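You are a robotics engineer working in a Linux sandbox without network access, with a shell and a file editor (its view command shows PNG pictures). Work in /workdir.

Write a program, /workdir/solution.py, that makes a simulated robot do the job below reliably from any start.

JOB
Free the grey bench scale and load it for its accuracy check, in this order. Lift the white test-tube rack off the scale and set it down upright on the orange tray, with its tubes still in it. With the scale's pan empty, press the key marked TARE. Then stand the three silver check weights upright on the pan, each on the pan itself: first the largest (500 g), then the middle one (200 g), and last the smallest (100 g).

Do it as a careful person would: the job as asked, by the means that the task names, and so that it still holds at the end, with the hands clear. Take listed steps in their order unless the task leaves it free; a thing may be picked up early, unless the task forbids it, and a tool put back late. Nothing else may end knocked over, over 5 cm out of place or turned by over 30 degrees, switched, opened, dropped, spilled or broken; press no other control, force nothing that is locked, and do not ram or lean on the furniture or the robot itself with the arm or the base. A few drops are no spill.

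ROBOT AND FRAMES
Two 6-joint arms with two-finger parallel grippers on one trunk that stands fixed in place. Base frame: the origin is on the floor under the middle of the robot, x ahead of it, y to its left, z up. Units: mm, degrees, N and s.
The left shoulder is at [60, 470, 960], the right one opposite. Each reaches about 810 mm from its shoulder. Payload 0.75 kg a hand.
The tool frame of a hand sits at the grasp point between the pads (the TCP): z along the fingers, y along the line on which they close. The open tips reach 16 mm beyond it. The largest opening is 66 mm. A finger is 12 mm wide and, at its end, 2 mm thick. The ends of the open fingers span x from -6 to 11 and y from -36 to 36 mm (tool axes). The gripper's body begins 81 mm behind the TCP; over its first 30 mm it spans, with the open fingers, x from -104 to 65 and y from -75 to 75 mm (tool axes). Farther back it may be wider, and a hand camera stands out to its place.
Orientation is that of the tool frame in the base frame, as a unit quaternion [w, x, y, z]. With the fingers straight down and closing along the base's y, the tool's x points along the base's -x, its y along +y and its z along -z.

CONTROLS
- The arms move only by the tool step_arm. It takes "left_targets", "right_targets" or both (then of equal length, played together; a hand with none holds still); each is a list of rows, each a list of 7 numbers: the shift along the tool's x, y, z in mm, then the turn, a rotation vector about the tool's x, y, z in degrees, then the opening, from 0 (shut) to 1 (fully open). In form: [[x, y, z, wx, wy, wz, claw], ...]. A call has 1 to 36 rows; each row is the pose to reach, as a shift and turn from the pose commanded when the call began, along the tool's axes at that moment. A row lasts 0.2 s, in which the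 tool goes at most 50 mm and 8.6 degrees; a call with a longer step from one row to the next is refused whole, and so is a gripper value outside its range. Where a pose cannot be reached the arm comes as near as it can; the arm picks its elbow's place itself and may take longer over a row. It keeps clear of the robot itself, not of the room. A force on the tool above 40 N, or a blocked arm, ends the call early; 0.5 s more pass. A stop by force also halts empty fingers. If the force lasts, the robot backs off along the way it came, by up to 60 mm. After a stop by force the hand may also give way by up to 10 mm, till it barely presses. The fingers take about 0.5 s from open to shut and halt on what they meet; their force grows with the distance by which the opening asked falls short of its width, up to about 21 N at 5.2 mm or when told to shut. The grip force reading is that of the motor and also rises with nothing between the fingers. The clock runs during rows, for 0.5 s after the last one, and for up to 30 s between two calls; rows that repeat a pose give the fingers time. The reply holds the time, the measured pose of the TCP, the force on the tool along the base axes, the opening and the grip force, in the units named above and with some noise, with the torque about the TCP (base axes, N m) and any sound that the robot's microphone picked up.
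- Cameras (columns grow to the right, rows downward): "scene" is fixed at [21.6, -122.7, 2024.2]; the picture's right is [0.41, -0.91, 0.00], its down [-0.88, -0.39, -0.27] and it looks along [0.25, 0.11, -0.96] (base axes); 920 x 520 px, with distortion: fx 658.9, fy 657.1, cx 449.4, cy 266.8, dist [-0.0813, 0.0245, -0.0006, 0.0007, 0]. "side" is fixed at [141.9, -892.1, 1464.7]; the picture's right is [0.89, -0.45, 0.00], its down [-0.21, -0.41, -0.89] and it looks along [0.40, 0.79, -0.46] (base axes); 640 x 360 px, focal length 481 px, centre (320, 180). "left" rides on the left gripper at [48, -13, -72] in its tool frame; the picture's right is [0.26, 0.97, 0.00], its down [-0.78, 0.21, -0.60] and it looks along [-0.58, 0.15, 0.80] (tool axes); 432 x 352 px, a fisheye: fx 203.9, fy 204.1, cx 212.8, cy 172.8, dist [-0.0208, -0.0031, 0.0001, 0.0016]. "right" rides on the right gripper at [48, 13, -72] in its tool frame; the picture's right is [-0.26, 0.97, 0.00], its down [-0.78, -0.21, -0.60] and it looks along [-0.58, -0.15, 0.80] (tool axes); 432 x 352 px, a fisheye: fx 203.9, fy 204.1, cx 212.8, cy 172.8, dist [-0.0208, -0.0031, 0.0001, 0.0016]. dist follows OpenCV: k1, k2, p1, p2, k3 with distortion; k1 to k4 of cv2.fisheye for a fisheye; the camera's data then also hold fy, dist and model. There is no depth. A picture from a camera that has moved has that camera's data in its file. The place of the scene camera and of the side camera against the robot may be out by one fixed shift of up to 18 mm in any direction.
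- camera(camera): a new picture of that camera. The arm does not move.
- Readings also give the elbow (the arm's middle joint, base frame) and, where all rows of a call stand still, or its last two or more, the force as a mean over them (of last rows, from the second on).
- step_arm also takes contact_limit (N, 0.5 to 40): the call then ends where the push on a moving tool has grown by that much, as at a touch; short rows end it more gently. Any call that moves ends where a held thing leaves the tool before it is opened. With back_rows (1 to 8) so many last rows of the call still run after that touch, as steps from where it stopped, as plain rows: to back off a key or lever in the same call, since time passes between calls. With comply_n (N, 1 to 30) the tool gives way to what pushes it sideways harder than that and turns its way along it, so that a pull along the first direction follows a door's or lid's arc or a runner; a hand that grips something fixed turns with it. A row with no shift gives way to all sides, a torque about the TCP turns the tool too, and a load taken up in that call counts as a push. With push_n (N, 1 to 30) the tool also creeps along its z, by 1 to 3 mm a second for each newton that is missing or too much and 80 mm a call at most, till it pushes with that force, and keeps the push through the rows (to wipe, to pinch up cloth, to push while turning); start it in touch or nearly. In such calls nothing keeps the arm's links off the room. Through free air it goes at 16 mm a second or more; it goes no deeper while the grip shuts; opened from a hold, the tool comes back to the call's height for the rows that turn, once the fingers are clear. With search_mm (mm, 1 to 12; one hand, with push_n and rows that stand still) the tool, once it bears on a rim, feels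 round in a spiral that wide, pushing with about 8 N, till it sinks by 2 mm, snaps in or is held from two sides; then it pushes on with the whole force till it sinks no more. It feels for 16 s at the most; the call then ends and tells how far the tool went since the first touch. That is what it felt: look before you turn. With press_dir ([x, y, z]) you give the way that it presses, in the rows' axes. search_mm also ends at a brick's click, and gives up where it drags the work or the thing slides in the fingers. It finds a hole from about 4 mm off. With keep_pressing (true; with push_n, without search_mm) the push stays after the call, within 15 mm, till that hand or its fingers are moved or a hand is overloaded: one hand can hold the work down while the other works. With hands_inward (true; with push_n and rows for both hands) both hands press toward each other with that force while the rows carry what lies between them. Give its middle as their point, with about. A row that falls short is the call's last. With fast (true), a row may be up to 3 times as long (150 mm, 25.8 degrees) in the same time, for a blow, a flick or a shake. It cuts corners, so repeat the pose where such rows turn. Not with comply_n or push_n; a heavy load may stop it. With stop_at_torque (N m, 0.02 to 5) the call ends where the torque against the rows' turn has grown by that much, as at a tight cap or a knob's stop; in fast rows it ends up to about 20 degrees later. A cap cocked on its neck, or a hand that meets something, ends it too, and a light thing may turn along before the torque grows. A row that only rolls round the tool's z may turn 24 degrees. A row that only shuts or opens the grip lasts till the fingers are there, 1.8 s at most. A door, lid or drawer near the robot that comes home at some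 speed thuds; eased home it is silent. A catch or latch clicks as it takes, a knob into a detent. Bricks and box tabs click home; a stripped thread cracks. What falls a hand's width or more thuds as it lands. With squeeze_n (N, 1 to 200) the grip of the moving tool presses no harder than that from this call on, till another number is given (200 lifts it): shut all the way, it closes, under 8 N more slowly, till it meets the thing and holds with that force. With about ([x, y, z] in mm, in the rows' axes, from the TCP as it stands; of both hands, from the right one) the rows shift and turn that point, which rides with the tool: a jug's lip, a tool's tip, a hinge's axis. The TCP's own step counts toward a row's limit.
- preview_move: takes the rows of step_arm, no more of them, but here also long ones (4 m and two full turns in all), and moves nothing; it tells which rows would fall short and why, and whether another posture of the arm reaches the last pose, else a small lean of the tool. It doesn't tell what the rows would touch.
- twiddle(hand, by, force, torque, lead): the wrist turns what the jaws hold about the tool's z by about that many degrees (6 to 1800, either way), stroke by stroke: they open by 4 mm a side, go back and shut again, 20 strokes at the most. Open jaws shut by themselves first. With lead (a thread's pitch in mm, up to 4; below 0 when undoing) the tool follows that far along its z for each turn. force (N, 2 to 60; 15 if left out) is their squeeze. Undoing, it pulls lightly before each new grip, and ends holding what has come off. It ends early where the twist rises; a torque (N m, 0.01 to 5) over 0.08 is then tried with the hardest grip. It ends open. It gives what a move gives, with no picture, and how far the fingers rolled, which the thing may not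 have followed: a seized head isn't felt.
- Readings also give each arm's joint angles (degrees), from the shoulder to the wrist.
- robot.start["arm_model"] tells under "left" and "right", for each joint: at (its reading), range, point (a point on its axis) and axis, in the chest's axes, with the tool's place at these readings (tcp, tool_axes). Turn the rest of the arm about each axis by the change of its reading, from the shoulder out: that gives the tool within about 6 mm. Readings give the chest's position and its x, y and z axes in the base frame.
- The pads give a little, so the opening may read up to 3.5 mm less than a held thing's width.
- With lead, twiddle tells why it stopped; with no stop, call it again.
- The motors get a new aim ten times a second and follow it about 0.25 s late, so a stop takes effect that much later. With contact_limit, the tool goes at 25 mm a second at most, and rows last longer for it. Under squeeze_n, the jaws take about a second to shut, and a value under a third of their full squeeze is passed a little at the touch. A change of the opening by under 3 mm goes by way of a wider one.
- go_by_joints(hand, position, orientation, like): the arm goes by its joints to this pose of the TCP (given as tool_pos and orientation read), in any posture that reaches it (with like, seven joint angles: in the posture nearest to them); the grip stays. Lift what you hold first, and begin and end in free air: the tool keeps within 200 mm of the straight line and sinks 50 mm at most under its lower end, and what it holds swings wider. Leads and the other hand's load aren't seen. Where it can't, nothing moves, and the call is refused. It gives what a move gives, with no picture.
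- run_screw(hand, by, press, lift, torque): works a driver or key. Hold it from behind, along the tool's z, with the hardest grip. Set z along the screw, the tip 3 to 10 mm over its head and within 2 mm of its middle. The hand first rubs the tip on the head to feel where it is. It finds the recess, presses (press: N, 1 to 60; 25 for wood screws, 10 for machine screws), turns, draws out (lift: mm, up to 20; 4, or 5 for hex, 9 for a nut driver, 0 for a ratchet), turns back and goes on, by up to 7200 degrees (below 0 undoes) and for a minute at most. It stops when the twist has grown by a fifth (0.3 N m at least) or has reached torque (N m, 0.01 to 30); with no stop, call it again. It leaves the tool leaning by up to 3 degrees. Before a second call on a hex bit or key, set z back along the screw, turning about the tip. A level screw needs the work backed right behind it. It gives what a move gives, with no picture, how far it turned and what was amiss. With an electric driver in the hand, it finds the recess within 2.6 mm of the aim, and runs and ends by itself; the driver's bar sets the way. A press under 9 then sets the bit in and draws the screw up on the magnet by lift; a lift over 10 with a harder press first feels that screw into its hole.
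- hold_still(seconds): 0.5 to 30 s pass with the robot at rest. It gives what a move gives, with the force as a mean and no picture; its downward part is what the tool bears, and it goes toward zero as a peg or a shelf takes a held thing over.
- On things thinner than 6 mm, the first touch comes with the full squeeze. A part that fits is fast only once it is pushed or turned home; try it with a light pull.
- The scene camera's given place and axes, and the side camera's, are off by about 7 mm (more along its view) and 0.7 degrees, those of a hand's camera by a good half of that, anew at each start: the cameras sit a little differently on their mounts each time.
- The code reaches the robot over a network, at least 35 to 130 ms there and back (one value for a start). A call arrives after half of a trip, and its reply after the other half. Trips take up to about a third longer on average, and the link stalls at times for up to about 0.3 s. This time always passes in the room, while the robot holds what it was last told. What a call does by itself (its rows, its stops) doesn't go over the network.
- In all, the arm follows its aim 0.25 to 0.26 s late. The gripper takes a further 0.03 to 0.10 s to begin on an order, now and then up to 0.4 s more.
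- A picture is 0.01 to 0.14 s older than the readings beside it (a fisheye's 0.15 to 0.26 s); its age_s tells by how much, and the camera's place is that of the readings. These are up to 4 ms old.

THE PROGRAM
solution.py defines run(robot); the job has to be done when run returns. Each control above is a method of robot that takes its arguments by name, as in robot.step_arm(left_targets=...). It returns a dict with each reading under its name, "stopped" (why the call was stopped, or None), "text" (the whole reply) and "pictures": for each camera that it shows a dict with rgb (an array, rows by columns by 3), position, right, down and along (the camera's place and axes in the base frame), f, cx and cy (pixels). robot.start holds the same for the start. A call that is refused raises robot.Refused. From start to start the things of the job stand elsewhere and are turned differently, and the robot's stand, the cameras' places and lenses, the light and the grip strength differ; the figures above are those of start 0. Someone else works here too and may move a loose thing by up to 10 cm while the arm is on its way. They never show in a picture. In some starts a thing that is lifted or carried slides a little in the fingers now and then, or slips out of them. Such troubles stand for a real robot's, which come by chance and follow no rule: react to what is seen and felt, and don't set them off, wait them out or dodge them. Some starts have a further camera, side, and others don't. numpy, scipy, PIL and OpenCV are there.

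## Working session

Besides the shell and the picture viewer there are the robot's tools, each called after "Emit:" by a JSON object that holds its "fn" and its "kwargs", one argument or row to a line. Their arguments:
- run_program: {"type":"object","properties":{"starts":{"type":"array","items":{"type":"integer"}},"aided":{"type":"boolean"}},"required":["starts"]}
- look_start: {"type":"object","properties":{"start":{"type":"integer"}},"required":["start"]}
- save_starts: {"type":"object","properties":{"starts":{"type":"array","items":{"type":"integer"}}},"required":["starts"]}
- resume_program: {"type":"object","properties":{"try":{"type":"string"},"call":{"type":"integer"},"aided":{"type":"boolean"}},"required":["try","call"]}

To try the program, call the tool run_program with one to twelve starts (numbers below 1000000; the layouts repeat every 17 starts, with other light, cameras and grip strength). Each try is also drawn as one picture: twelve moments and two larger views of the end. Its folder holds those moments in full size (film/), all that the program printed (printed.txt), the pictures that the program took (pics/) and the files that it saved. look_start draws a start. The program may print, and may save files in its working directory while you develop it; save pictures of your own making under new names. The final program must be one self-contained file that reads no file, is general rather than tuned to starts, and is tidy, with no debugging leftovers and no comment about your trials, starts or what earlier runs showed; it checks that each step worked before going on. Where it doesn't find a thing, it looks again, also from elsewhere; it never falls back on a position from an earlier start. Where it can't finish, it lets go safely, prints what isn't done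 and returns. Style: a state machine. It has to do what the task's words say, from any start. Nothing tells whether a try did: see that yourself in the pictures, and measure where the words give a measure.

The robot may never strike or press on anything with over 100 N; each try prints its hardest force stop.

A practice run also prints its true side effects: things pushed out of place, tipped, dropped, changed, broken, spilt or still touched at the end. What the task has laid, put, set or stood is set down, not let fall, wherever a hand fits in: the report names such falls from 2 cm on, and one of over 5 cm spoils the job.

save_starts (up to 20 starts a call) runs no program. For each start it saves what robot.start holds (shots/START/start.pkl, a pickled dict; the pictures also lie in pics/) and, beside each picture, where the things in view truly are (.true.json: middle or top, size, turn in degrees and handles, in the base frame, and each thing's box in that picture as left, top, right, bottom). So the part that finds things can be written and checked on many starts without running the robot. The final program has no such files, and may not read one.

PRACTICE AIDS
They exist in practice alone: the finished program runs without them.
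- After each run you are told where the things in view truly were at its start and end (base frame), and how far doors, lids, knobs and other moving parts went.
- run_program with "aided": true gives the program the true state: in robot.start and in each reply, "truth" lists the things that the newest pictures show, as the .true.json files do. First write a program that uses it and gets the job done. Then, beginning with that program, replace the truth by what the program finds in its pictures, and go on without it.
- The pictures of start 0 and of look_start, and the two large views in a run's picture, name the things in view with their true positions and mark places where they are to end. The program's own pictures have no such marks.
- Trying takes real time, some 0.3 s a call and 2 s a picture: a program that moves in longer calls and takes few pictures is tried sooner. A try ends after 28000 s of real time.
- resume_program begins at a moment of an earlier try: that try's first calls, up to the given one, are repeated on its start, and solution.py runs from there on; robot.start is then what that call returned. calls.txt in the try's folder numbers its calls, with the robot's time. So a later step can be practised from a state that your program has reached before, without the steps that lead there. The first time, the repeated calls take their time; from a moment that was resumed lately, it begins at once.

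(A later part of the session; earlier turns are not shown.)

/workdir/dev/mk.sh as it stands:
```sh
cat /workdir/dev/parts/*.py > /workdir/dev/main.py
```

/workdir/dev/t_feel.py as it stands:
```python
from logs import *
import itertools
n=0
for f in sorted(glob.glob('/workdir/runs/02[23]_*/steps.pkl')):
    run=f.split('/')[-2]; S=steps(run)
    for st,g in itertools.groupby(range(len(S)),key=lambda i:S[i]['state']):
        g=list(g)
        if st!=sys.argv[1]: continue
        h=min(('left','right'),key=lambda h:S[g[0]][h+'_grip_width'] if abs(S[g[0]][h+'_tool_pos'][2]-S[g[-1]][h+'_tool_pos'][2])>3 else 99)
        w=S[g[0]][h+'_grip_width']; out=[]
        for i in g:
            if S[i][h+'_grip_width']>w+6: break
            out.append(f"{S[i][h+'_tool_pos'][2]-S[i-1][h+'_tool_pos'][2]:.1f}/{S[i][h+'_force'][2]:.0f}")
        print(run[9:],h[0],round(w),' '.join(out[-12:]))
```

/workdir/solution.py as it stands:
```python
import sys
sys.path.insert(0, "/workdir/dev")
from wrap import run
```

```bash
cd /workdir; sh dev/mk.sh; cp dev/main.py dev/main_026.py; cp dev/main.py solution.py; python -c "import ast,sys; ast.parse(open('solution.py').read())"; sed -i 's/02\[23\]_\*/026_*/' dev/t_feel.py; python dev/t_feel.py set_weight | tail -50; python dev/t_feel.py set_rack | tail -20
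```

```text
101 r 36 -1.3/3 -2.8/2 -2.2/2 -6.0/2 -2.9/2 -3.5/-2 -6.2/3 -6.4/1 -0.3/9 0.0/12
101 r 26 -2.0/0 -3.9/4 -3.2/5 -4.6/5 -1.5/5 -3.2/6 -5.3/4 -2.6/3 -3.7/5 -4.2/3 -0.1/13
101 l 21 -4.2/5 -8.8/-0 -7.4/2 -5.8/4 -6.5/0 -2.4/2 -0.3/4 0.0/2 1.3/-7 0.1/-6 -1.3/-2 0.1/14
102 r 36 -6.4/2 -4.5/2 -5.3/2 -4.6/2 -5.5/3 -4.9/1 -3.9/8 -0.1/14
102 r 26 -3.3/5 -3.8/4 -4.0/2 -3.3/5 -3.7/5 -4.1/5 -3.8/5 -3.2/4 -1.9/8 0.0/7 0.1/4 0.0/5
102 r 20 0.1/-5 -0.9/-7 -2.0/1 -5.9/-2 -4.8/5 -2.3/4 -3.8/4 -2.4/4 -3.8/4 -3.4/7 -5.1/5 -0.9/13
103 r 36 -2.5/2 -3.5/3 -3.2/2 -5.1/3 -2.0/1 -4.2/-2 -1.9/2 -3.1/2 -1.1/3 -0.1/2 -0.2/0 -0.4/1
103 r 26 -4.9/4 -2.8/5 -4.8/0 -3.7/4 -2.0/2 -4.9/1 -2.1/5 -3.5/5 -2.4/6 0.1/2 0.1/6 0.0/9
103 r 20 -2.1/1 -4.6/5 -3.7/6 -2.1/6 -5.3/-3 -3.8/6 -4.1/6 -3.9/6 -2.4/6 -0.2/11 -0.1/11
104 r 36 -4.8/2 -7.6/1 -3.0/1 -3.6/0 -4.2/0 -3.3/-0 -2.4/0 -0.3/1 -2.6/2 -7.5/-0 -3.5/5 0.0/12
104 r 26 -2.1/5 -4.5/2 -2.7/3 -5.6/4 -3.1/4 -3.0/5 -2.8/5 -3.5/5 -4.7/4 -2.6/5 -2.6/6 -0.3/15
104 r 20 0.1/2 -7.5/6 -4.9/5 -5.5/6 -4.4/6 -4.8/6 -5.2/6 -5.3/5 -3.8/8 0.1/14
105 r 35 -3.4/-5 -1.5/-0 -1.4/2 -3.1/1 -4.1/2 -4.8/2 -2.5/1 -4.0/1 -2.7/1 -2.4/2 -1.5/11 0.0/14
105 r 26 -5.3/4 -2.7/4 -3.9/4 -1.8/5 -4.8/0 -5.4/4 -2.8/5 -2.5/11 -0.1/13 0.0/14
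105 r 20 -3.9/-0 -3.4/-6 -1.6/6 -5.7/6 -5.4/6 -3.4/6 -7.7/6 -5.6/5 -1.3/16 0.0/14
106 r 36 -11.0/-1 -4.6/1 -3.5/2 -5.2/3 -4.1/3 -4.8/3 -4.0/3 -4.8/5 -0.8/13
106 r 26 -4.6/6 -2.8/3 -2.7/6 -3.7/6 -4.8/6 -3.6/6 -3.9/6 -3.8/6 -3.5/6 -1.4/9 -0.1/11 0.0/10
106 r 20 -0.7/6 -6.1/5 -4.3/5 -4.1/5 -3.2/5 -2.7/6 -3.1/6 -3.0/5 -3.7/6 -0.2/10 -0.1/13
107 r 36 -2.1/2 -3.9/2 -2.1/2 -3.0/2 -3.0/2 -4.7/1 -4.7/2 -1.4/2 -3.7/2 -3.8/2 -0.7/11 -0.1/16
107 r 26 -3.1/5 -5.3/4 -4.4/-3 -3.1/5 -5.5/4 -4.0/5 -4.0/5 -5.0/5 -0.7/13
107 r 20 -2.7/6 -3.6/5 -3.5/5 -3.1/6 -3.3/6 -3.9/5 -3.7/6 -3.3/6 -2.8/6 -3.7/12 -0.1/17
108 r 35 -2.2/-10 -4.9/2 -0.3/3 -4.1/2 -3.6/2 -4.0/2 -3.9/2 -1.6/1 -0.2/6 -0.3/6 -0.4/-2 -0.1/4
108 r 26 -2.4/5 -3.4/5 -3.5/4 -5.4/4 -3.1/3 -4.3/3 -2.8/4 -3.7/1 -2.7/5 -1.9/9 -0.1/13
108 r 20 -12.5/5 -3.5/5 -4.9/5 -4.7/5 -2.7/5 -4.8/-1 -3.5/5 -3.9/4 -0.4/11 -0.3/11
109 r 36 -4.6/-1 -1.0/-5 -2.2/-4 -2.1/2 -0.3/-4 -3.6/-2 -5.4/1 -5.9/-2 -4.2/2 -2.3/6 0.0/10 0.0/16
109 r 26 -1.6/5 -3.2/6 -3.4/4 -3.2/4 -3.2/5 -3.7/5 -4.3/4 -3.8/5 -2.6/4 0.0/1 0.0/3 0.0/7
109 r 20 -2.0/5 -9.3/-3 -3.6/5 -4.7/5 -3.0/5 -3.7/6 -6.0/6 -5.5/6 -1.8/13 -0.1/16
66 r 36 -4.1/-6 -1.5/-1 -2.5/-1 -6.1/-0 -3.5/0 -2.2/3 -2.7/2 -4.2/-2 -4.9/2 -1.7/5 0.0/6 -0.2/9
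66 l 36 -4.6/2 -3.3/2 -6.7/1 -2.5/2 -2.4/-0 -2.1/3 -3.2/3 -2.3/2 -1.9/9 0.0/8 0.0/5 0.0/10
66 r 26 -5.0/5 -2.8/4 -3.3/5 -6.3/4 -1.2/6 -3.9/4 -6.3/4 -0.8/7 -0.1/3 0.0/6
66 l 20 -4.7/5 -8.3/5 -8.6/4 -3.6/4 -5.5/2 -0.3/4 0.1/2 0.0/-5 0.0/1
70 r 36 -0.1/-2 -2.9/2 -6.3/1 -5.2/2 -2.8/1 -2.7/-3 -2.9/2 -3.9/2 -2.7/2 -2.1/8 0.0/11 -0.1/16
70 r 26 -5.2/-2 0.2/0 -2.3/-1 -3.3/3 -5.2/5 -3.6/5 -3.6/5 -5.9/5 -3.2/4 -5.5/4 -0.7/16
70 r 20 -1.5/5 -5.8/-6 -3.0/5 -4.6/-0 -4.2/5 -4.3/5 -5.0/4 -0.4/2 -3.5/6 -3.5/0 -0.2/13
98 r 36 -2.8/-5 -1.3/1 -4.3/2 -4.3/2 -2.5/2 -3.3/2 -3.6/-2 -2.3/1 -3.7/2 -2.3/5 -0.1/12 0.0/13
98 l 36 -0.4/-5 -1.4/-11 1.5/-1 -3.0/-3 -2.7/2 -7.7/2 -5.2/2 -5.8/1 -2.2/1 -1.6/6 -0.1/4 -0.1/12
98 r 26 -3.0/5 -6.5/4 -3.3/4 -3.0/3 -2.3/4 -0.2/1 -3.3/-2 -5.3/5 -3.2/5 -1.0/4 0.2/7 -0.5/11
98 l 20 -2.2/7 -3.7/6 -5.7/6 -4.0/5 -2.3/5 -4.9/5 -1.7/5 -2.9/5 -3.6/1 -0.1/13
101 l 42 -1.8/-6 -0.3/-2 -23.6/3 -11.5/4 -0.5/-0 0.0/-3 1.7/-2 -2.4/2 -1.7/1 -3.2/4 -0.7/8 -0.1/10
102 l 42 0.0/-2 -2.2/-3 -0.7/3 -2.1/3 -22.9/4 -10.1/4 -3.7/5 -3.0/9 -0.7/13
103 l 42 -3.3/-1 -2.1/-8 -2.2/-6 -21.8/5 -9.9/6 -3.2/6 -1.8/7 -1.1/12
104 l 42 -6.8/5 -2.5/-8 1.2/-8 -21.0/6 -16.5/4 4.8/-7 -0.4/3 -5.6/3 -3.4/3 -5.1/2 -0.8/15
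105 l 42 -8.5/-0 6.4/-8 2.7/-10 -14.6/5 -9.3/0 -10.7/4 -3.4/10 0.0/13
106 l 42 -13.4/2 5.6/-1 2.3/-8 3.0/-4 0.3/-9 0.3/-4 -21.5/-3 -1.5/0 -2.3/-4 -10.5/5 -2.1/11 -0.1/15
107 l 43 -2.1/4 -0.4/-7 -22.8/6 -12.9/5 -0.5/-2 0.1/-10 0.7/-12 1.7/-11 -0.3/-0 -1.7/-0 -3.0/5 -1.0/14
108 l 42 7.8/-10 4.8/-9 -21.1/3 -1.6/-1 -12.2/5 -0.5/-3 0.1/-2 1.0/-6 -1.4/3 -2.4/-0 -2.7/3 -0.5/12
109 l 42 0.5/-7 3.1/-8 -1.8/-3 -24.5/5 -13.4/6 -0.4/-4 0.4/-6 0.9/-2 -1.9/5 -2.1/5 -0.3/5 -0.2/8
66 l 42 -8.5/3 -0.9/0 2.0/-7 2.1/-5 -15.7/4 -5.1/-4 -14.8/-3 6.4/-7 0.8/-3 -1.1/-1 -0.2/2 -0.4/1
70 l 42 -8.7/6 -3.6/3 -22.0/5 -11.0/5 -3.0/3 -4.2/4 -0.7/11 -0.2/17
70 l 43 0.3/-7 0.5/-5 0.5/-3 0.2/-7 -14.4/5 -8.1/4 -0.7/-5 3.0/-4 -12.7/5 -3.7/4 -2.2/6 -0.3/12
70 l 42 -4.9/-5 -0.2/-6 -23.3/4 -11.4/4 -0.3/-1 0.1/-6 1.1/-1 -1.5/4 -3.4/4 -1.4/7 -0.4/8 -0.3/7
98 l 42 -4.9/1 8.6/0 -13.8/5 -9.3/-5 1.2/-7 -9.9/4 -4.5/5 -4.8/4 -0.8/12
```

Emit:
{"fn": "run_program", "kwargs": {
  "starts": [1000,1001,1002,1003,1004,1005,1006,1007,1008,1009,1010,1011]
}}

```text
start 1000: the program ran to its end; ended at 514 s after 256 calls; force stops 0; side effects: none; picture: runs/027_start1000/film.png
truly, at the start (base frame, mm): test-tube rack middle [510.0, -161.0, 997.0], turned 180.0 degrees; orange tray middle [500.0, 169.0, 859.0], turned 0.0 degrees; tare key middle [300.0, -230.0, 902.0], slid to -0.0 (shut 0.0, open 2.0); large check weight middle [396.0, -475.0, 884.0], turned 120.0 degrees; scale pan top [480.0, -161.0, 961.0], turned -90.0 degrees; middle check weight middle [455.0, -473.0, 875.0], turned -161.0 degrees; small check weight middle [364.0, 202.0, 870.0], turned -35.0 degrees; tube cap middle [458.0, -191.0, 1079.0], turned -133.0 degrees; empty tube middle [458.0, -191.0, 1024.0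], turned -133.0 degrees; tube cap middle [500.0, -270.0, 1079.0], turned -135.0 degrees; tube cap middle [500.0, -151.0, 1079.0], turned 152.0 degrees; waste tube middle [500.0, -270.0, 1024.0], turned -135.0 degrees; empty tube middle [500.0, -151.0, 1024.0], turned 152.0 degrees; tube cap middle [541.0, -211.0, 1079.0], turned 134.0 degrees; balance tube middle [541.0, -211.0, 1024.0], turned 134.0 degrees; scale power key middle [300.0, -86.0, 902.0], slid to -0.0 (shut 0.0, open 2.0)
truly, at the end (base frame, mm): test-tube rack middle [501.0, 165.0, 889.0], turned 180.0 degrees; orange tray middle [500.0, 169.0, 859.0], turned 0.0 degrees; tare key middle [300.0, -230.0, 902.0], slid to -0.0 (shut 0.0, open 2.0); large check weight middle [500.0, -163.0, 996.0], turned 149.0 degrees; scale pan top [480.0, -161.0, 961.0], turned -90.0 degrees; middle check weight middle [419.0, -161.0, 987.0], turned -137.0 degrees; small check weight middle [426.0, -74.0, 982.0], turned -103.0 degrees
truly, parts that move: tare key slides from 0 (shut) to 2 (open) mm: -0 at the start, -0 to 1.5 on the way, -0 at the end; scale power key slides from 0 (shut) to 2 (open) mm: -0 at the start, -0 to -0 on the way, -0 at the end; cell light button slides from 0 (shut) to 2 (open) mm: -0 at the start, -0 to -0 on the way, -0 at the end; top drawer slides from 0 (shut) to 475 (open) mm: 0 at the start, 0 to 0 on the way, 0 at the end; second drawer slides from 0 (shut) to 475 (open) mm: 0 at the start, 0 to 0 on the way, 0 at the end
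take_weight: the large weight is not where it was seen
The scale is tared and loaded.

start 1001: the program ran to its end; ended at 549 s after 268 calls; force stops 0; side effects: none; picture: runs/027_start1001/film.png
truly, at the start (base frame, mm): test-tube rack middle [510.0, 188.0, 997.0], turned -180.0 degrees; orange tray middle [528.0, 528.0, 859.0], turned -173.0 degrees; tare key middle [300.0, 119.0, 902.0], slid to -0.0 (shut 0.0, open 2.0); large check weight middle [316.0, -2.0, 884.0], turned 95.0 degrees; scale pan top [480.0, 188.0, 961.0], turned -90.0 degrees; middle check weight middle [520.0, -61.0, 875.0], turned -95.0 degrees; small check weight middle [347.0, 501.0, 870.0], turned -78.0 degrees; tube cap middle [458.0, 158.0, 1079.0], turned -133.0 degrees; tube cap middle [500.0, 198.0, 1079.0], turned 152.0 degrees; empty tube middle [458.0, 158.0, 1024.0], turned -133.0 degrees; empty tube middle [500.0, 198.0, 1024.0], turned 152.0 degrees; scale power key middle [300.0, 263.0, 902.0], slid to -0.0 (shut 0.0, open 2.0); tube cap middle [562.0, 198.0, 1079.0], turned 130.0 degrees; tube cap middle [541.0, 138.0, 1079.0], turned 134.0 degrees; tube cap middle [500.0, 79.0, 1079.0], turned -135.0 degrees; empty tube middle [562.0, 198.0, 1024.0], turned 130.0 degrees
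truly, at the end (base frame, mm): test-tube rack middle [529.0, 528.0, 889.0], turned -173.0 degrees; orange tray middle [528.0, 528.0, 859.0], turned -173.0 degrees; tare key middle [300.0, 119.0, 902.0], slid to -0.0 (shut 0.0, open 2.0); large check weight middle [499.0, 96.0, 996.0], turned 78.0 degrees; scale pan top [480.0, 188.0, 961.0], turned -90.0 degrees; middle check weight middle [419.0, 98.0, 987.0], turned -136.0 degrees; small check weight middle [459.0, 187.0, 982.0], turned -115.0 degrees; stirring rod middle [355.0, -650.0, 853.0], turned -84.0 degrees
truly, parts that move: tare key slides from 0 (shut) to 2 (open) mm: -0 at the start, -0 to 1.5 on the way, -0 at the end; scale power key slides from 0 (shut) to 2 (open) mm: -0 at the start, -0 to -0 on the way, -0 at the end; cell light button slides from 0 (shut) to 2 (open) mm: -0 at the start, -0 to -0 on the way, -0 at the end; top drawer slides from 0 (shut) to 475 (open) mm: 0 at the start, 0 to 0 on the way, 0 at the end; second drawer slides from 0 (shut) to 475 (open) mm: 0 at the start, 0 to 0 on the way, 0 at the end
The scale is tared and loaded.

start 1002: the program ran to its end; ended at 537 s after 272 calls; force stops 0; side effects: none; picture: runs/027_start1002/film.png
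truly, at the start (base frame, mm): test-tube rack middle [460.0, -103.0, 997.0], turned 180.0 degrees; orange tray middle [515.0, 253.0, 859.0], turned 174.0 degrees; tare key middle [250.0, -172.0, 902.0], slid to -0.0 (shut 0.0, open 2.0); large check weight middle [476.0, -369.0, 884.0], turned 69.0 degrees; scale pan top [430.0, -103.0, 961.0], turned -90.0 degrees; middle check weight middle [562.0, -425.0, 875.0], turned 101.0 degrees; small check weight middle [288.0, 140.0, 870.0], turned -34.0 degrees; tube cap middle [450.0, -212.0, 1079.0], turned -135.0 degrees; tube cap middle [408.0, -133.0, 1079.0], turned -133.0 degrees; empty tube middle [408.0, -133.0, 1024.0], turned -133.0 degrees; tube cap middle [491.0, -153.0, 1079.0], turned 134.0 degrees; tube cap middle [450.0, -93.0, 1079.0], turned 152.0 degrees; balance tube middle [491.0, -153.0, 1024.0], turned 134.0 degrees; empty tube middle [450.0, -93.0, 1024.0], turned 152.0 degrees; tube cap middle [512.0, -93.0, 1079.0], turned 130.0 degrees; empty tube middle [512.0, -93.0, 1024.0], turned 130.0 degrees
truly, at the end (base frame, mm): test-tube rack middle [515.0, 249.0, 889.0], turned 175.0 degrees; orange tray middle [515.0, 253.0, 859.0], turned 174.0 degrees; tare key middle [250.0, -172.0, 902.0], slid to -0.0 (shut 0.0, open 2.0); large check weight middle [451.0, -54.0, 996.0], turned 115.0 degrees; scale pan top [430.0, -103.0, 961.0], turned -90.0 degrees; middle check weight middle [410.0, -146.0, 987.0], turned 147.0 degrees; small check weight middle [373.0, -14.0, 982.0], turned -6.0 degrees; stirring rod middle [305.0, -900.0, 853.0], turned -84.0 degrees
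truly, parts that move: tare key slides from 0 (shut) to 2 (open) mm: -0 at the start, -0 to 1.5 on the way, -0 at the end; scale power key slides from 0 (shut) to 2 (open) mm: -0 at the start, -0 to -0 on the way, -0 at the end; cell light button slides from 0 (shut) to 2 (open) mm: -0 at the start, -0 to -0 on the way, -0 at the end; top drawer slides from 0 (shut) to 475 (open) mm: 0 at the start, 0 to 0 on the way, 0 at the end; vortex cup slides from 0 (shut) to 3 (open) mm: -0 at the start, -0 to -0 on the way, -0 at the end; vortex mixer key slides from 0 (shut) to 2 (open) mm: -0 at the start, -0 to -0 on the way, -0 at the end
take_weight: the small weight is not where it was seen
The scale is tared and loaded.

start 1003: the program ran to its end; ended at 602 s after 279 calls; force stops 0; side effects: none; picture: runs/027_start1003/film.png
truly, at the start (base frame, mm): test-tube rack middle [510.0, -158.0, 997.0], turned 180.0 degrees; orange tray middle [508.0, 254.0, 859.0], turned -99.0 degrees; tare key middle [300.0, -227.0, 902.0], slid to -0.0 (shut 0.0, open 2.0); large check weight middle [531.0, -424.0, 884.0], turned -43.0 degrees; scale pan top [480.0, -158.0, 961.0], turned -90.0 degrees; middle check weight middle [611.0, -437.0, 875.0], turned -29.0 degrees; small check weight middle [329.0, 75.0, 870.0], turned -156.0 degrees; tube cap middle [458.0, -188.0, 1079.0], turned -133.0 degrees; tube cap middle [500.0, -267.0, 1079.0], turned -135.0 degrees; empty tube middle [458.0, -188.0, 1024.0], turned -133.0 degrees; waste tube middle [500.0, -267.0, 1024.0], turned -135.0 degrees; tube cap middle [500.0, -148.0, 1079.0], turned 152.0 degrees; tube cap middle [541.0, -208.0, 1079.0], turned 134.0 degrees; empty tube middle [500.0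, -148.0, 1024.0], turned 152.0 degrees; balance tube middle [541.0, -208.0, 1024.0], turned 134.0 degrees; tube cap middle [562.0, -148.0, 1079.0], turned 130.0 degrees
truly, at the end (base frame, mm): test-tube rack middle [510.0, 253.0, 889.0], turned -98.0 degrees; orange tray middle [508.0, 254.0, 859.0], turned -99.0 degrees; tare key middle [300.0, -227.0, 902.0], slid to -0.0 (shut 0.0, open 2.0); large check weight middle [418.0, -248.0, 996.0], turned -21.0 degrees; scale pan top [480.0, -158.0, 961.0], turned -90.0 degrees; middle check weight middle [500.0, -249.0, 987.0], turned 149.0 degrees; small check weight middle [462.0, -112.0, 982.0], turned -163.0 degrees
truly, parts that move: tare key slides from 0 (shut) to 2 (open) mm: -0 at the start, -0 to 1.5 on the way, -0 at the end; scale power key slides from 0 (shut) to 2 (open) mm: -0 at the start, -0 to -0 on the way, -0 at the end; monitor power button slides from 0 (shut) to 2 (open) mm: -0 at the start, -0 to -0 on the way, -0 at the end; cell light button slides from 0 (shut) to 2 (open) mm: -0 at the start, -0 to -0 on the way, -0 at the end; top drawer slides from 0 (shut) to 475 (open) mm: 0 at the start, 0 to 0 on the way, 0 at the end; vortex mixer key slides from 0 (shut) to 2 (open) mm: -0 at the start, -0 to -0 on the way, -0 at the end
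carry_weight: the right hand stopped in row 6 (right hand): the held thing left the tool; the commanded pose is now the measured one
The scale is tared and loaded.

start 1004: the program ran to its end; ended at 554 s after 270 calls; force stops 0; side effects: none; picture: runs/027_start1004/film.png
truly, at the start (base frame, mm): test-tube rack middle [460.0, -165.0, 997.0], turned 180.0 degrees; orange tray middle [458.0, 274.0, 859.0], turned -172.0 degrees; tare key middle [250.0, -234.0, 902.0], slid to -0.0 (shut 0.0, open 2.0); large check weight middle [361.0, -480.0, 884.0], turned 101.0 degrees; scale pan top [430.0, -165.0, 961.0], turned -90.0 degrees; middle check weight middle [622.0, -425.0, 875.0], turned 16.0 degrees; small check weight middle [316.0, 68.0, 870.0], turned 95.0 degrees; tube cap middle [450.0, -274.0, 1079.0], turned -135.0 degrees; tube cap middle [408.0, -195.0, 1079.0], turned -133.0 degrees; waste tube middle [450.0, -274.0, 1024.0], turned -135.0 degrees; empty tube middle [408.0, -195.0, 1024.0], turned -133.0 degrees; tube cap middle [491.0, -215.0, 1079.0], turned 134.0 degrees; tube cap middle [450.0, -155.0, 1079.0], turned 152.0 degrees; balance tube middle [491.0, -215.0, 1024.0], turned 134.0 degrees; empty tube middle [450.0, -155.0, 1024.0], turned 152.0 degrees; tube cap middle [512.0, -155.0, 1079.0], turned 130.0 degrees
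truly, at the end (base frame, mm): test-tube rack middle [458.0, 273.0, 889.0], turned -172.0 degrees; orange tray middle [458.0, 274.0, 859.0], turned -172.0 degrees; tare key middle [250.0, -234.0, 902.0], slid to -0.0 (shut 0.0, open 2.0); large check weight middle [372.0, -74.0, 996.0], turned 146.0 degrees; scale pan top [430.0, -165.0, 961.0], turned -90.0 degrees; middle check weight middle [451.0, -165.0, 987.0], turned 60.0 degrees; small check weight middle [413.0, -208.0, 982.0], turned 117.0 degrees; stirring rod middle [305.0, -800.0, 853.0], turned -84.0 degrees
truly, parts that move: tare key slides from 0 (shut) to 2 (open) mm: -0 at the start, -0 to 1.5 on the way, -0 at the end; scale power key slides from 0 (shut) to 2 (open) mm: -0 at the start, -0 to -0 on the way, -0 at the end; cell light button slides from 0 (shut) to 2 (open) mm: -0 at the start, -0 to -0 on the way, -0 at the end; top drawer slides from 0 (shut) to 475 (open) mm: 0 at the start, 0 to 0 on the way, 0 at the end; second drawer slides from 0 (shut) to 475 (open) mm: 0 at the start, 0 to 0 on the way, 0 at the end; vortex mixer key slides from 0 (shut) to 2 (open) mm: -0 at the start, -0 to -0 on the way, -0 at the end; vortex cup slides from 0 (shut) to 3 (open) mm: -0 at the start, -0 to -0 on the way, -0 at the end
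The scale is tared and loaded.

start 1005: the program ran to its end; ended at 502 s after 239 calls; force stops 0; side effects: none; picture: runs/027_start1005/film.png
truly, at the start (base frame, mm): test-tube rack middle [460.0, -214.0, 997.0], turned 180.0 degrees; orange tray middle [484.0, 168.0, 859.0], turned 94.0 degrees; tare key middle [250.0, -283.0, 902.0], slid to -0.0 (shut 0.0, open 2.0); large check weight middle [398.0, -549.0, 884.0], turned -111.0 degrees; scale pan top [430.0, -214.0, 961.0], turned -90.0 degrees; middle check weight middle [455.0, -481.0, 875.0], turned 35.0 degrees; small check weight middle [294.0, 75.0, 870.0], turned 45.0 degrees; tube cap middle [408.0, -244.0, 1079.0], turned -133.0 degrees; tube cap middle [450.0, -323.0, 1079.0], turned -135.0 degrees; empty tube middle [408.0, -244.0, 1024.0], turned -133.0 degrees; tube cap middle [450.0, -204.0, 1079.0], turned 152.0 degrees; waste tube middle [450.0, -323.0, 1024.0], turned -135.0 degrees; tube cap middle [491.0, -264.0, 1079.0], turned 134.0 degrees; empty tube middle [450.0, -204.0, 1024.0], turned 152.0 degrees; balance tube middle [491.0, -264.0, 1024.0], turned 134.0 degrees; tube cap middle [512.0, -204.0, 1079.0], turned 130.0 degrees
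truly, at the end (base frame, mm): test-tube rack middle [486.0, 167.0, 889.0], turned -87.0 degrees; orange tray middle [484.0, 168.0, 859.0], turned 94.0 degrees; tare key middle [250.0, -283.0, 902.0], slid to -0.0 (shut 0.0, open 2.0); large check weight middle [369.0, -301.0, 996.0], turned -67.0 degrees; scale pan top [430.0, -214.0, 961.0], turned -90.0 degrees; middle check weight middle [450.0, -300.0, 987.0], turned 32.0 degrees; small check weight middle [451.0, -166.0, 982.0], turned 17.0 degrees
truly, parts that move: tare key slides from 0 (shut) to 2 (open) mm: -0 at the start, -0 to 1.5 on the way, -0 at the end; scale power key slides from 0 (shut) to 2 (open) mm: -0 at the start, -0 to -0 on the way, -0 at the end; monitor power button slides from 0 (shut) to 2 (open) mm: -0 at the start, -0 to -0 on the way, -0 at the end; cell light button slides from 0 (shut) to 2 (open) mm: -0 at the start, -0 to -0 on the way, -0 at the end; top drawer slides from 0 (shut) to 475 (open) mm: 0 at the start, 0 to 0 on the way, 0 at the end; second drawer slides from 0 (shut) to 475 (open) mm: 0 at the start, 0 to 0 on the way, 0 at the end
The scale is tared and loaded.

start 1006: the program ran to its end; ended at 810 s after 374 calls; force stops 0; side effects: none; picture: runs/027_start1006/film.png
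truly, at the start (base frame, mm): test-tube rack middle [460.0, -317.0, 997.0], turned 180.0 degrees; orange tray middle [411.0, 121.0, 859.0], turned 133.0 degrees; tare key middle [250.0, -386.0, 902.0], slid to -0.0 (shut 0.0, open 2.0); large check weight middle [473.0, -532.0, 884.0], turned -73.0 degrees; scale pan top [430.0, -317.0, 961.0], turned -90.0 degrees; middle check weight middle [472.0, -665.0, 875.0], turned 125.0 degrees; small check weight middle [323.0, -133.0, 870.0], turned -1.0 degrees; tube cap middle [408.0, -347.0, 1079.0], turned -133.0 degrees; tube cap middle [450.0, -307.0, 1079.0], turned 152.0 degrees; empty tube middle [408.0, -347.0, 1024.0], turned -133.0 degrees; tube cap middle [450.0, -426.0, 1079.0], turned -135.0 degrees; empty tube middle [450.0, -307.0, 1024.0], turned 152.0 degrees; tube cap middle [491.0, -367.0, 1079.0], turned 134.0 degrees; tube cap middle [512.0, -307.0, 1079.0], turned 130.0 degrees; waste tube middle [450.0, -426.0, 1024.0], turned -135.0 degrees; balance tube middle [491.0, -367.0, 1024.0], turned 134.0 degrees
truly, at the end (base frame, mm): test-tube rack middle [405.0, 115.0, 889.0], turned 132.0 degrees; orange tray middle [411.0, 121.0, 859.0], turned 133.0 degrees; tare key middle [250.0, -386.0, 902.0], slid to -0.0 (shut 0.0, open 2.0); large check weight middle [451.0, -404.0, 996.0], turned -118.0 degrees; scale pan top [430.0, -317.0, 961.0], turned -90.0 degrees; middle check weight middle [448.0, -223.0, 987.0], turned 171.0 degrees; small check weight middle [413.0, -312.0, 982.0], turned 90.0 degrees; stirring rod middle [305.0, -900.0, 853.0], turned -84.0 degrees
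truly, parts that move: tare key slides from 0 (shut) to 2 (open) mm: -0 at the start, -0 to 1.5 on the way, -0 at the end; scale power key slides from 0 (shut) to 2 (open) mm: -0 at the start, -0 to -0 on the way, -0 at the end; cell light button slides from 0 (shut) to 2 (open) mm: -0 at the start, -0 to -0 on the way, -0 at the end; top drawer slides from 0 (shut) to 475 (open) mm: 0 at the start, 0 to 0 on the way, 0 at the end; second drawer slides from 0 (shut) to 475 (open) mm: 0 at the start, 0 to 0 on the way, 0 at the end; vortex mixer key slides from 0 (shut) to 2 (open) mm: -0 at the start, -0 to -0 on the way, -0 at the end; vortex cup slides from 0 (shut) to 3 (open) mm: -0 at the start, -0 to -0 on the way, -0 at the end
carry_rack: the load of the right hand slipped
carry_rack: the fingers held only a tube
carry_rack: the rack is not seen in the hand
carry_rack: the rack is not seen in the hand
carry_rack: the rack is not seen in the hand
carry_rack: the rack is not seen in the hand
The scale is tared and loaded.

start 1007: the program ran to its end; ended at 538 s after 258 calls; force stops 0; side effects: none; picture: runs/027_start1007/film.png
truly, at the start (base frame, mm): test-tube rack middle [510.0, -320.0, 997.0], turned 180.0 degrees; orange tray middle [514.0, 121.0, 859.0], turned -80.0 degrees; tare key middle [300.0, -389.0, 902.0], slid to -0.0 (shut 0.0, open 2.0); large check weight middle [545.0, -528.0, 884.0], turned -107.0 degrees; scale pan top [480.0, -320.0, 961.0], turned -90.0 degrees; middle check weight middle [644.0, -579.0, 875.0], turned -78.0 degrees; small check weight middle [426.0, -143.0, 870.0], turned 26.0 degrees; tube cap middle [458.0, -350.0, 1079.0], turned -133.0 degrees; tube cap middle [500.0, -429.0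, 1079.0], turned -135.0 degrees; empty tube middle [458.0, -350.0, 1024.0], turned -133.0 degrees; tube cap middle [500.0, -310.0, 1079.0], turned 152.0 degrees; waste tube middle [500.0, -429.0, 1024.0], turned -135.0 degrees; tube cap middle [541.0, -370.0, 1079.0], turned 134.0 degrees; empty tube middle [500.0, -310.0, 1024.0], turned 152.0 degrees; balance tube middle [541.0, -370.0, 1024.0], turned 134.0 degrees; tube cap middle [562.0, -310.0, 1079.0], turned 130.0 degrees
truly, at the end (base frame, mm): test-tube rack middle [513.0, 122.0, 889.0], turned -80.0 degrees; orange tray middle [514.0, 121.0, 859.0], turned -80.0 degrees; tare key middle [300.0, -389.0, 902.0], slid to -0.0 (shut 0.0, open 2.0); large check weight middle [500.0, -408.0, 996.0], turned -175.0 degrees; scale pan top [480.0, -320.0, 961.0], turned -90.0 degrees; middle check weight middle [501.0, -228.0, 987.0], turned -56.0 degrees; small check weight middle [465.0, -319.0, 982.0], turned 93.0 degrees
truly, parts that move: tare key slides from 0 (shut) to 2 (open) mm: -0 at the start, -0 to 1.5 on the way, -0 at the end; scale power key slides from 0 (shut) to 2 (open) mm: -0 at the start, -0 to -0 on the way, -0 at the end; monitor power button slides from 0 (shut) to 2 (open) mm: -0 at the start, -0 to -0 on the way, -0 at the end; cell light button slides from 0 (shut) to 2 (open) mm: -0 at the start, -0 to -0 on the way, -0 at the end; top drawer slides from 0 (shut) to 475 (open) mm: 0 at the start, 0 to 0 on the way, 0 at the end; second drawer slides from 0 (shut) to 475 (open) mm: 0 at the start, 0 to 0 on the way, 0 at the end; vortex mixer key slides from 0 (shut) to 2 (open) mm: -0 at the start, -0 to -0 on the way, -0 at the end; vortex cup slides from 0 (shut) to 3 (open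) mm: -0 at the start, -0 to -0 on the way, -0 at the end
take_weight: the large weight is not where it was seen
The scale is tared and loaded.

start 1008: the program ran to its end; ended at 474 s after 228 calls; force stops 0; side effects: none; picture: runs/027_start1008/film.png
truly, at the start (base frame, mm): test-tube rack middle [410.0, -233.0, 997.0], turned 180.0 degrees; orange tray middle [365.0, 227.0, 859.0], turned -148.0 degrees; tare key middle [200.0, -302.0, 902.0], slid to -0.0 (shut 0.0, open 2.0); large check weight middle [290.0, -524.0, 884.0], turned 30.0 degrees; scale pan top [380.0, -233.0, 961.0], turned -90.0 degrees; middle check weight middle [462.0, -574.0, 875.0], turned 119.0 degrees; small check weight middle [372.0, -16.0, 870.0], turned 40.0 degrees; tube cap middle [400.0, -342.0, 1079.0], turned -135.0 degrees; tube cap middle [358.0, -263.0, 1079.0], turned -133.0 degrees; waste tube middle [400.0, -342.0, 1024.0], turned -135.0 degrees; tube cap middle [441.0, -283.0, 1079.0], turned 134.0 degrees; empty tube middle [358.0, -263.0, 1024.0], turned -133.0 degrees; tube cap middle [400.0, -223.0, 1079.0], turned 152.0 degrees; balance tube middle [441.0, -283.0, 1024.0], turned 134.0 degrees; tube cap middle [462.0, -223.0, 1079.0], turned 130.0 degrees; empty tube middle [400.0, -223.0, 1024.0], turned 152.0 degrees
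truly, at the end (base frame, mm): test-tube rack middle [366.0, 226.0, 889.0], turned -147.0 degrees; orange tray middle [365.0, 227.0, 859.0], turned -148.0 degrees; tare key middle [200.0, -302.0, 902.0], slid to -0.0 (shut 0.0, open 2.0); large check weight middle [402.0, -323.0, 996.0], turned 75.0 degrees; scale pan top [380.0, -233.0, 961.0], turned -90.0 degrees; middle check weight middle [401.0, -145.0, 987.0], turned -174.0 degrees; small check weight middle [362.0, -233.0, 982.0], turned 78.0 degrees; stirring rod middle [255.0, -950.0, 853.0], turned -84.0 degrees
truly, parts that move: tare key slides from 0 (shut) to 2 (open) mm: -0 at the start, -0 to 1.5 on the way, -0 at the end; scale power key slides from 0 (shut) to 2 (open) mm: -0 at the start, -0 to -0 on the way, -0 at the end; cell light button slides from 0 (shut) to 2 (open) mm: -0 at the start, -0 to -0 on the way, -0 at the end; top drawer slides from 0 (shut) to 475 (open) mm: 0 at the start, 0 to 0 on the way, 0 at the end; second drawer slides from 0 (shut) to 475 (open) mm: 0 at the start, 0 to 0 on the way, 0 at the end; vortex mixer key slides from 0 (shut) to 2 (open) mm: -0 at the start, -0 to -0 on the way, -0 at the end; vortex cup slides from 0 (shut) to 3 (open) mm: -0 at the start, -0 to -0 on the way, -0 at the end
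The scale is tared and loaded.

start 1009: the program ran to its end; ended at 630 s after 307 calls; force stops 0; side effects: none; picture: runs/027_start1009/film.png
truly, at the start (base frame, mm): test-tube rack middle [510.0, -140.0, 997.0], turned 180.0 degrees; orange tray middle [500.0, 190.0, 859.0], turned 0.0 degrees; tare key middle [300.0, -209.0, 902.0], slid to -0.0 (shut 0.0, open 2.0); large check weight middle [341.0, -362.0, 884.0], turned -49.0 degrees; scale pan top [480.0, -140.0, 961.0], turned -90.0 degrees; middle check weight middle [500.0, -339.0, 875.0], turned -61.0 degrees; small check weight middle [347.0, 122.0, 870.0], turned -149.0 degrees; tube cap middle [458.0, -170.0, 1079.0], turned -133.0 degrees; empty tube middle [458.0, -170.0, 1024.0], turned -133.0 degrees; tube cap middle [500.0, -249.0, 1079.0], turned -135.0 degrees; tube cap middle [500.0, -130.0, 1079.0], turned 152.0 degrees; waste tube middle [500.0, -249.0, 1024.0], turned -135.0 degrees; tube cap middle [541.0, -190.0, 1079.0], turned 134.0 degrees; empty tube middle [500.0, -130.0, 1024.0], turned 152.0 degrees; balance tube middle [541.0, -190.0, 1024.0], turned 134.0 degrees; tube cap middle [562.0, -130.0, 1079.0], turned 130.0 degrees
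truly, at the end (base frame, mm): test-tube rack middle [497.0, 185.0, 889.0], turned -178.0 degrees; orange tray middle [500.0, 190.0, 859.0], turned 0.0 degrees; tare key middle [300.0, -209.0, 902.0], slid to -0.0 (shut 0.0, open 2.0); large check weight middle [499.0, -51.0, 996.0], turned -138.0 degrees; scale pan top [480.0, -140.0, 961.0], turned -90.0 degrees; middle check weight middle [421.0, -48.0, 987.0], turned -83.0 degrees; small check weight middle [503.0, -136.0, 982.0], turned -176.0 degrees; stirring rod middle [355.0, -750.0, 853.0], turned -84.0 degrees
truly, parts that move: tare key slides from 0 (shut) to 2 (open) mm: -0 at the start, -0 to 1.5 on the way, -0 at the end; scale power key slides from 0 (shut) to 2 (open) mm: -0 at the start, -0 to -0 on the way, -0 at the end; cell light button slides from 0 (shut) to 2 (open) mm: -0 at the start, -0 to -0 on the way, -0 at the end; top drawer slides from 0 (shut) to 475 (open) mm: 0 at the start, 0 to 0 on the way, 0 at the end; second drawer slides from 0 (shut) to 475 (open) mm: 0 at the start, 0 to 0 on the way, 0 at the end
take_weight: the small weight is not where it was seen
The scale is tared and loaded.

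start 1010: the program ran to its end; ended at 579 s after 303 calls; force stops 0; side effects: none; picture: runs/027_start1010/film.png
truly, at the start (base frame, mm): test-tube rack middle [510.0, -252.0, 997.0], turned 180.0 degrees; orange tray middle [560.0, 193.0, 859.0], turned 166.0 degrees; tare key middle [300.0, -321.0, 902.0], slid to -0.0 (shut 0.0, open 2.0); large check weight middle [540.0, -528.0, 884.0], turned 90.0 degrees; scale pan top [480.0, -252.0, 961.0], turned -90.0 degrees; middle check weight middle [651.0, -512.0, 875.0], turned 103.0 degrees; small check weight middle [320.0, 75.0, 870.0], turned -145.0 degrees; tube cap middle [458.0, -282.0, 1079.0], turned -133.0 degrees; empty tube middle [458.0, -282.0, 1024.0], turned -133.0 degrees; tube cap middle [500.0, -361.0, 1079.0], turned -135.0 degrees; tube cap middle [500.0, -242.0, 1079.0], turned 152.0 degrees; waste tube middle [500.0, -361.0, 1024.0], turned -135.0 degrees; tube cap middle [541.0, -302.0, 1079.0], turned 134.0 degrees; empty tube middle [500.0, -242.0, 1024.0], turned 152.0 degrees; balance tube middle [541.0, -302.0, 1024.0], turned 134.0 degrees; tube cap middle [562.0, -242.0, 1079.0], turned 130.0 degrees
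truly, at the end (base frame, mm): test-tube rack middle [553.0, 194.0, 889.0], turned 167.0 degrees; orange tray middle [560.0, 193.0, 859.0], turned 166.0 degrees; tare key middle [300.0, -321.0, 902.0], slid to -0.0 (shut 0.0, open 2.0); large check weight middle [498.0, -340.0, 996.0], turned 109.0 degrees; scale pan top [480.0, -252.0, 961.0], turned -90.0 degrees; middle check weight middle [501.0, -160.0, 987.0], turned 132.0 degrees; small check weight middle [462.0, -251.0, 982.0], turned 170.0 degrees; stirring rod middle [355.0, -800.0, 853.0], turned -84.0 degrees
truly, parts that move: tare key slides from 0 (shut) to 2 (open) mm: -0 at the start, -0 to 1.5 on the way, -0 at the end; scale power key slides from 0 (shut) to 2 (open) mm: -0 at the start, -0 to -0 on the way, -0 at the end; cell light button slides from 0 (shut) to 2 (open) mm: -0 at the start, -0 to -0 on the way, -0 at the end; top drawer slides from 0 (shut) to 475 (open) mm: 0 at the start, 0 to 0 on the way, 0 at the end; vortex mixer key slides from 0 (shut) to 2 (open) mm: -0 at the start, -0 to -0 on the way, -0 at the end; vortex cup slides from 0 (shut) to 3 (open) mm: -0 at the start, -0 to -0 on the way, -0 at the end; second drawer slides from 0 (shut) to 475 (open) mm: 0 at the start, 0 to 0 on the way, 0 at the end
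carry_rack: the fingers held only a tube
The scale is tared and loaded.

start 1011: the program ran to its end; ended at 520 s after 268 calls; force stops 0; side effects: none; picture: runs/027_start1011/film.png
truly, at the start (base frame, mm): test-tube rack middle [510.0, -140.0, 997.0], turned 180.0 degrees; orange tray middle [496.0, 223.0, 859.0], turned -12.0 degrees; tare key middle [300.0, -209.0, 902.0], slid to -0.0 (shut 0.0, open 2.0); large check weight middle [492.0, -481.0, 884.0], turned 119.0 degrees; scale pan top [480.0, -140.0, 961.0], turned -90.0 degrees; middle check weight middle [578.0, -356.0, 875.0], turned 118.0 degrees; small check weight middle [335.0, 187.0, 870.0], turned 108.0 degrees; tube cap middle [458.0, -170.0, 1079.0], turned -133.0 degrees; tube cap middle [500.0, -249.0, 1079.0], turned -135.0 degrees; empty tube middle [458.0, -170.0, 1024.0], turned -133.0 degrees; tube cap middle [500.0, -130.0, 1079.0], turned 152.0 degrees; waste tube middle [500.0, -249.0, 1024.0], turned -135.0 degrees; tube cap middle [541.0, -190.0, 1079.0], turned 134.0 degrees; empty tube middle [500.0, -130.0, 1024.0], turned 152.0 degrees; balance tube middle [541.0, -190.0, 1024.0], turned 134.0 degrees; tube cap middle [562.0, -130.0, 1079.0], turned 130.0 degrees
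truly, at the end (base frame, mm): test-tube rack middle [493.0, 218.0, 889.0], turned 168.0 degrees; orange tray middle [496.0, 223.0, 859.0], turned -12.0 degrees; tare key middle [300.0, -209.0, 902.0], slid to -0.0 (shut 0.0, open 2.0); large check weight middle [500.0, -95.0, 996.0], turned 140.0 degrees; scale pan top [480.0, -140.0, 961.0], turned -90.0 degrees; middle check weight middle [459.0, -184.0, 987.0], turned 94.0 degrees; small check weight middle [420.0, -56.0, 982.0], turned 85.0 degrees; stirring rod middle [355.0, -850.0, 853.0], turned -84.0 degrees
truly, parts that move: tare key slides from 0 (shut) to 2 (open) mm: -0 at the start, -0 to 1.5 on the way, -0 at the end; scale power key slides from 0 (shut) to 2 (open) mm: -0 at the start, -0 to -0 on the way, -0 at the end; cell light button slides from 0 (shut) to 2 (open) mm: -0 at the start, -0 to -0 on the way, -0 at the end; top drawer slides from 0 (shut) to 475 (open) mm: 0 at the start, 0 to 0 on the way, 0 at the end; second drawer slides from 0 (shut) to 475 (open) mm: 0 at the start, 0 to 0 on the way, 0 at the end; vortex mixer key slides from 0 (shut) to 2 (open) mm: -0 at the start, -0 to -0 on the way, -0 at the end; vortex cup slides from 0 (shut) to 3 (open) mm: -0 at the start, -0 to -0 on the way, -0 at the end
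The scale is tared and loaded.
```

View /workdir/runs/027_start1006/film.png

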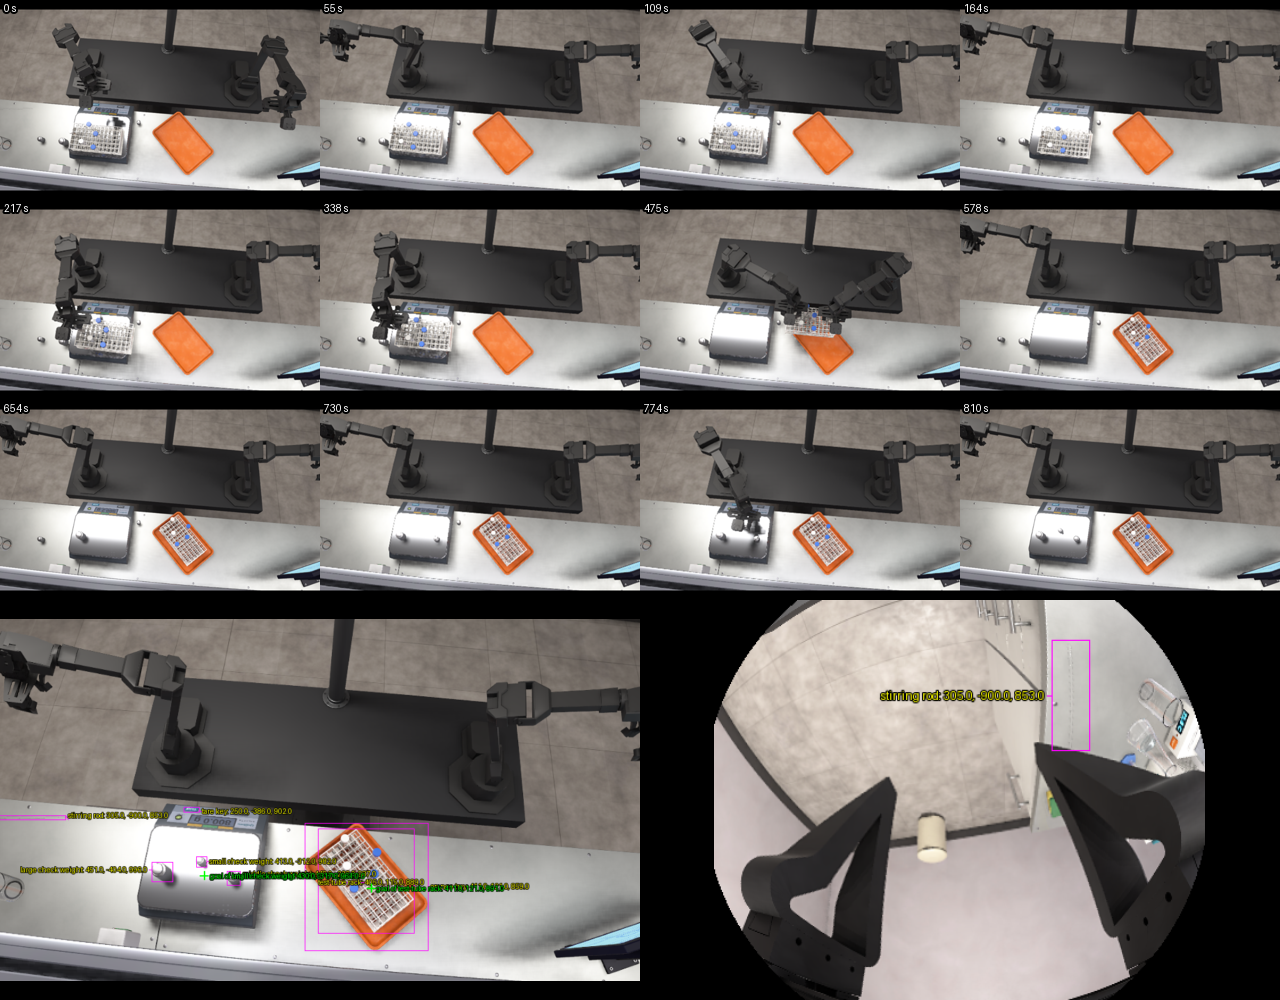

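```bash
cd /workdir; ls runs/027_start1006 runs/027_start1006/film; ls runs/027_start1006/pics | head -80 | tr '\n' ' '; cut -c1-170 runs/027_start1006/calls.txt | sed -n 25,110p
```

```text
runs/027_start1006:
calls.txt
film
film.png
pics
printed.txt
solution.py

runs/027_start1006/film:
00_0s.png
01_55s.png
02_109s.png
03_164s.png
04_217s.png
05_338s.png
06_475s.png
07_578s.png
08_654s.png
09_730s.png
10_774s.png
11_810s.png
000_left.json 000_left.png 000_right.json 000_right.png 000_scene.json 000_scene.png 000_side.json 000_side.png 005_scene.json 005_scene.png 006_scene.json 006_scene.png 010_right.json 010_right.png 014_scene.json 014_scene.png 018_left.json 018_left.png 022_scene.json 022_scene.png 025_right.json 025_right.png 029_right.json 029_right.png 037_right.json 037_right.png 043_right.json 043_right.png 046_right.json 046_right.png 049_right.json 049_right.png 053_right.json 053_right.png 057_right.json 057_right.png 059_right.json 059_right.png 067_scene.json 067_scene.png 068_scene.json 068_scene.png 072_right.json 072_right.png 077_right.json 077_right.png 085_right.json 085_right.png 088_right.json 088_right.png 090_right.json 090_right.png 096_right.json 096_right.png 100_right.json 100_right.png 109_right.json 109_right.png 110_scene.json 110_scene.png 111_right.json 111_right.png 112_scene.json 112_scene.png 113_right.json 113_right.png 114_scene.json 114_scene.png 115_right.json 115_right.png 116_scene.json 116_scene.png 154_scene.json 154_scene.png 155_scene.json 155_scene.png 158_right.json 158_right.png 161_right.json 161_right.png 25 120.5 s step_arm
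26 121.5 s step_arm
27 122.5 s step_arm
28 122.6 s camera
29 125.3 s step_arm
30 126.3 s step_arm
31 127.4 s step_arm
32 128.4 s step_arm
33 128.5 s camera
34 130.5 s step_arm
35 131.5 s step_arm
36 131.7 s camera
37 133.6 s step_arm
38 133.7 s camera
39 135.7 s step_arm
40 137.7 s step_arm
41 139.3 s step_arm
42 139.4 s camera
43 141.0 s step_arm
44 142.1 s step_arm
45 142.2 s camera
46 147.5 s step_arm
47 147.6 s camera
48 152.5 s step_arm
49 155.3 s step_arm
50 158.2 s step_arm
51 163.9 s step_arm
52 166.2 s step_arm
53 166.3 s camera
54 169.7 s camera
55 178.0 s step_arm
56 183.9 s step_arm
57 184.0 s camera
58 187.0 s step_arm
59 188.1 s step_arm
60 189.1 s step_arm
61 190.1 s step_arm
62 190.2 s camera
63 192.8 s step_arm
64 193.8 s step_arm
65 194.8 s step_arm
66 195.9 s step_arm
67 196.9 s step_arm
68 197.9 s step_arm
69 198.0 s camera
70 200.4 s step_arm
71 201.7 s step_arm
72 201.8 s camera
73 203.8 s step_arm
74 203.9 s camera
75 205.8 s step_arm
76 207.8 s step_arm
77 209.9 s step_arm
78 210.9 s step_arm
79 211.0 s camera
80 217.4 s step_arm
81 218.4 s step_arm
82 218.6 s camera
83 227.0 s step_arm
84 228.8 s step_arm
85 230.8 s step_arm
86 232.8 s step_arm
87 234.6 s step_arm
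88 236.5 s step_arm
89 237.5 s step_arm
90 237.6 s camera
91 267.7 s camera
92 268.6 s camera
93 285.8 s camera
94 286.6 s camera
95 303.1 s camera
96 303.9 s camera
97 320.5 s camera
98 323.3 s step_arm
99 325.1 s step_arm
100 327.4 s step_arm
101 329.6 s step_arm
102 331.6 s step_arm
103 333.6 s step_arm
104 334.8 s step_arm
105 336.1 s step_arm
106 337.3 s step_arm
107 338.5 s step_arm
108 339.7 s step_arm
109 340.9 s step_arm
110 342.1 s step_arm
```

```bash
cd /workdir; cat dev/mont.py | head -20; P=runs/027_start1006/pics; python dev/mont.py 3 432 $P/090_right.png $P/096_right.png $P/100_right.png $P/109_right.png $P/111_right.png $P/115_right.png; ls -la dev/a.png
```

```text
import sys
from PIL import Image, ImageDraw
def mont(files,out,cols=3,w=600):
    ims=[Image.open(f).convert('RGB') for f in files]
    ims=[i.resize((w,int(i.height*w/i.width)),Image.LANCZOS) for i in ims]
    h=max(i.height for i in ims); rows=(len(ims)+cols-1)//cols
    im=Image.new('RGB',(w*min(cols,len(ims)),h*rows))
    for k,i in enumerate(ims):
        ImageDraw.Draw(i).text((3,3),files[k].split('/')[-1],fill=(255,255,0))
        im.paste(i,((k%cols)*w,(k//cols)*h))
    im.save(out)
if __name__=='__main__':
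    mont(sys.argv[3:],'/workdir/dev/a.png',int(sys.argv[1]),int(sys.argv[2]))
-rw-r--r-- 1 agent agent 1219730 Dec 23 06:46 dev/a.png
```

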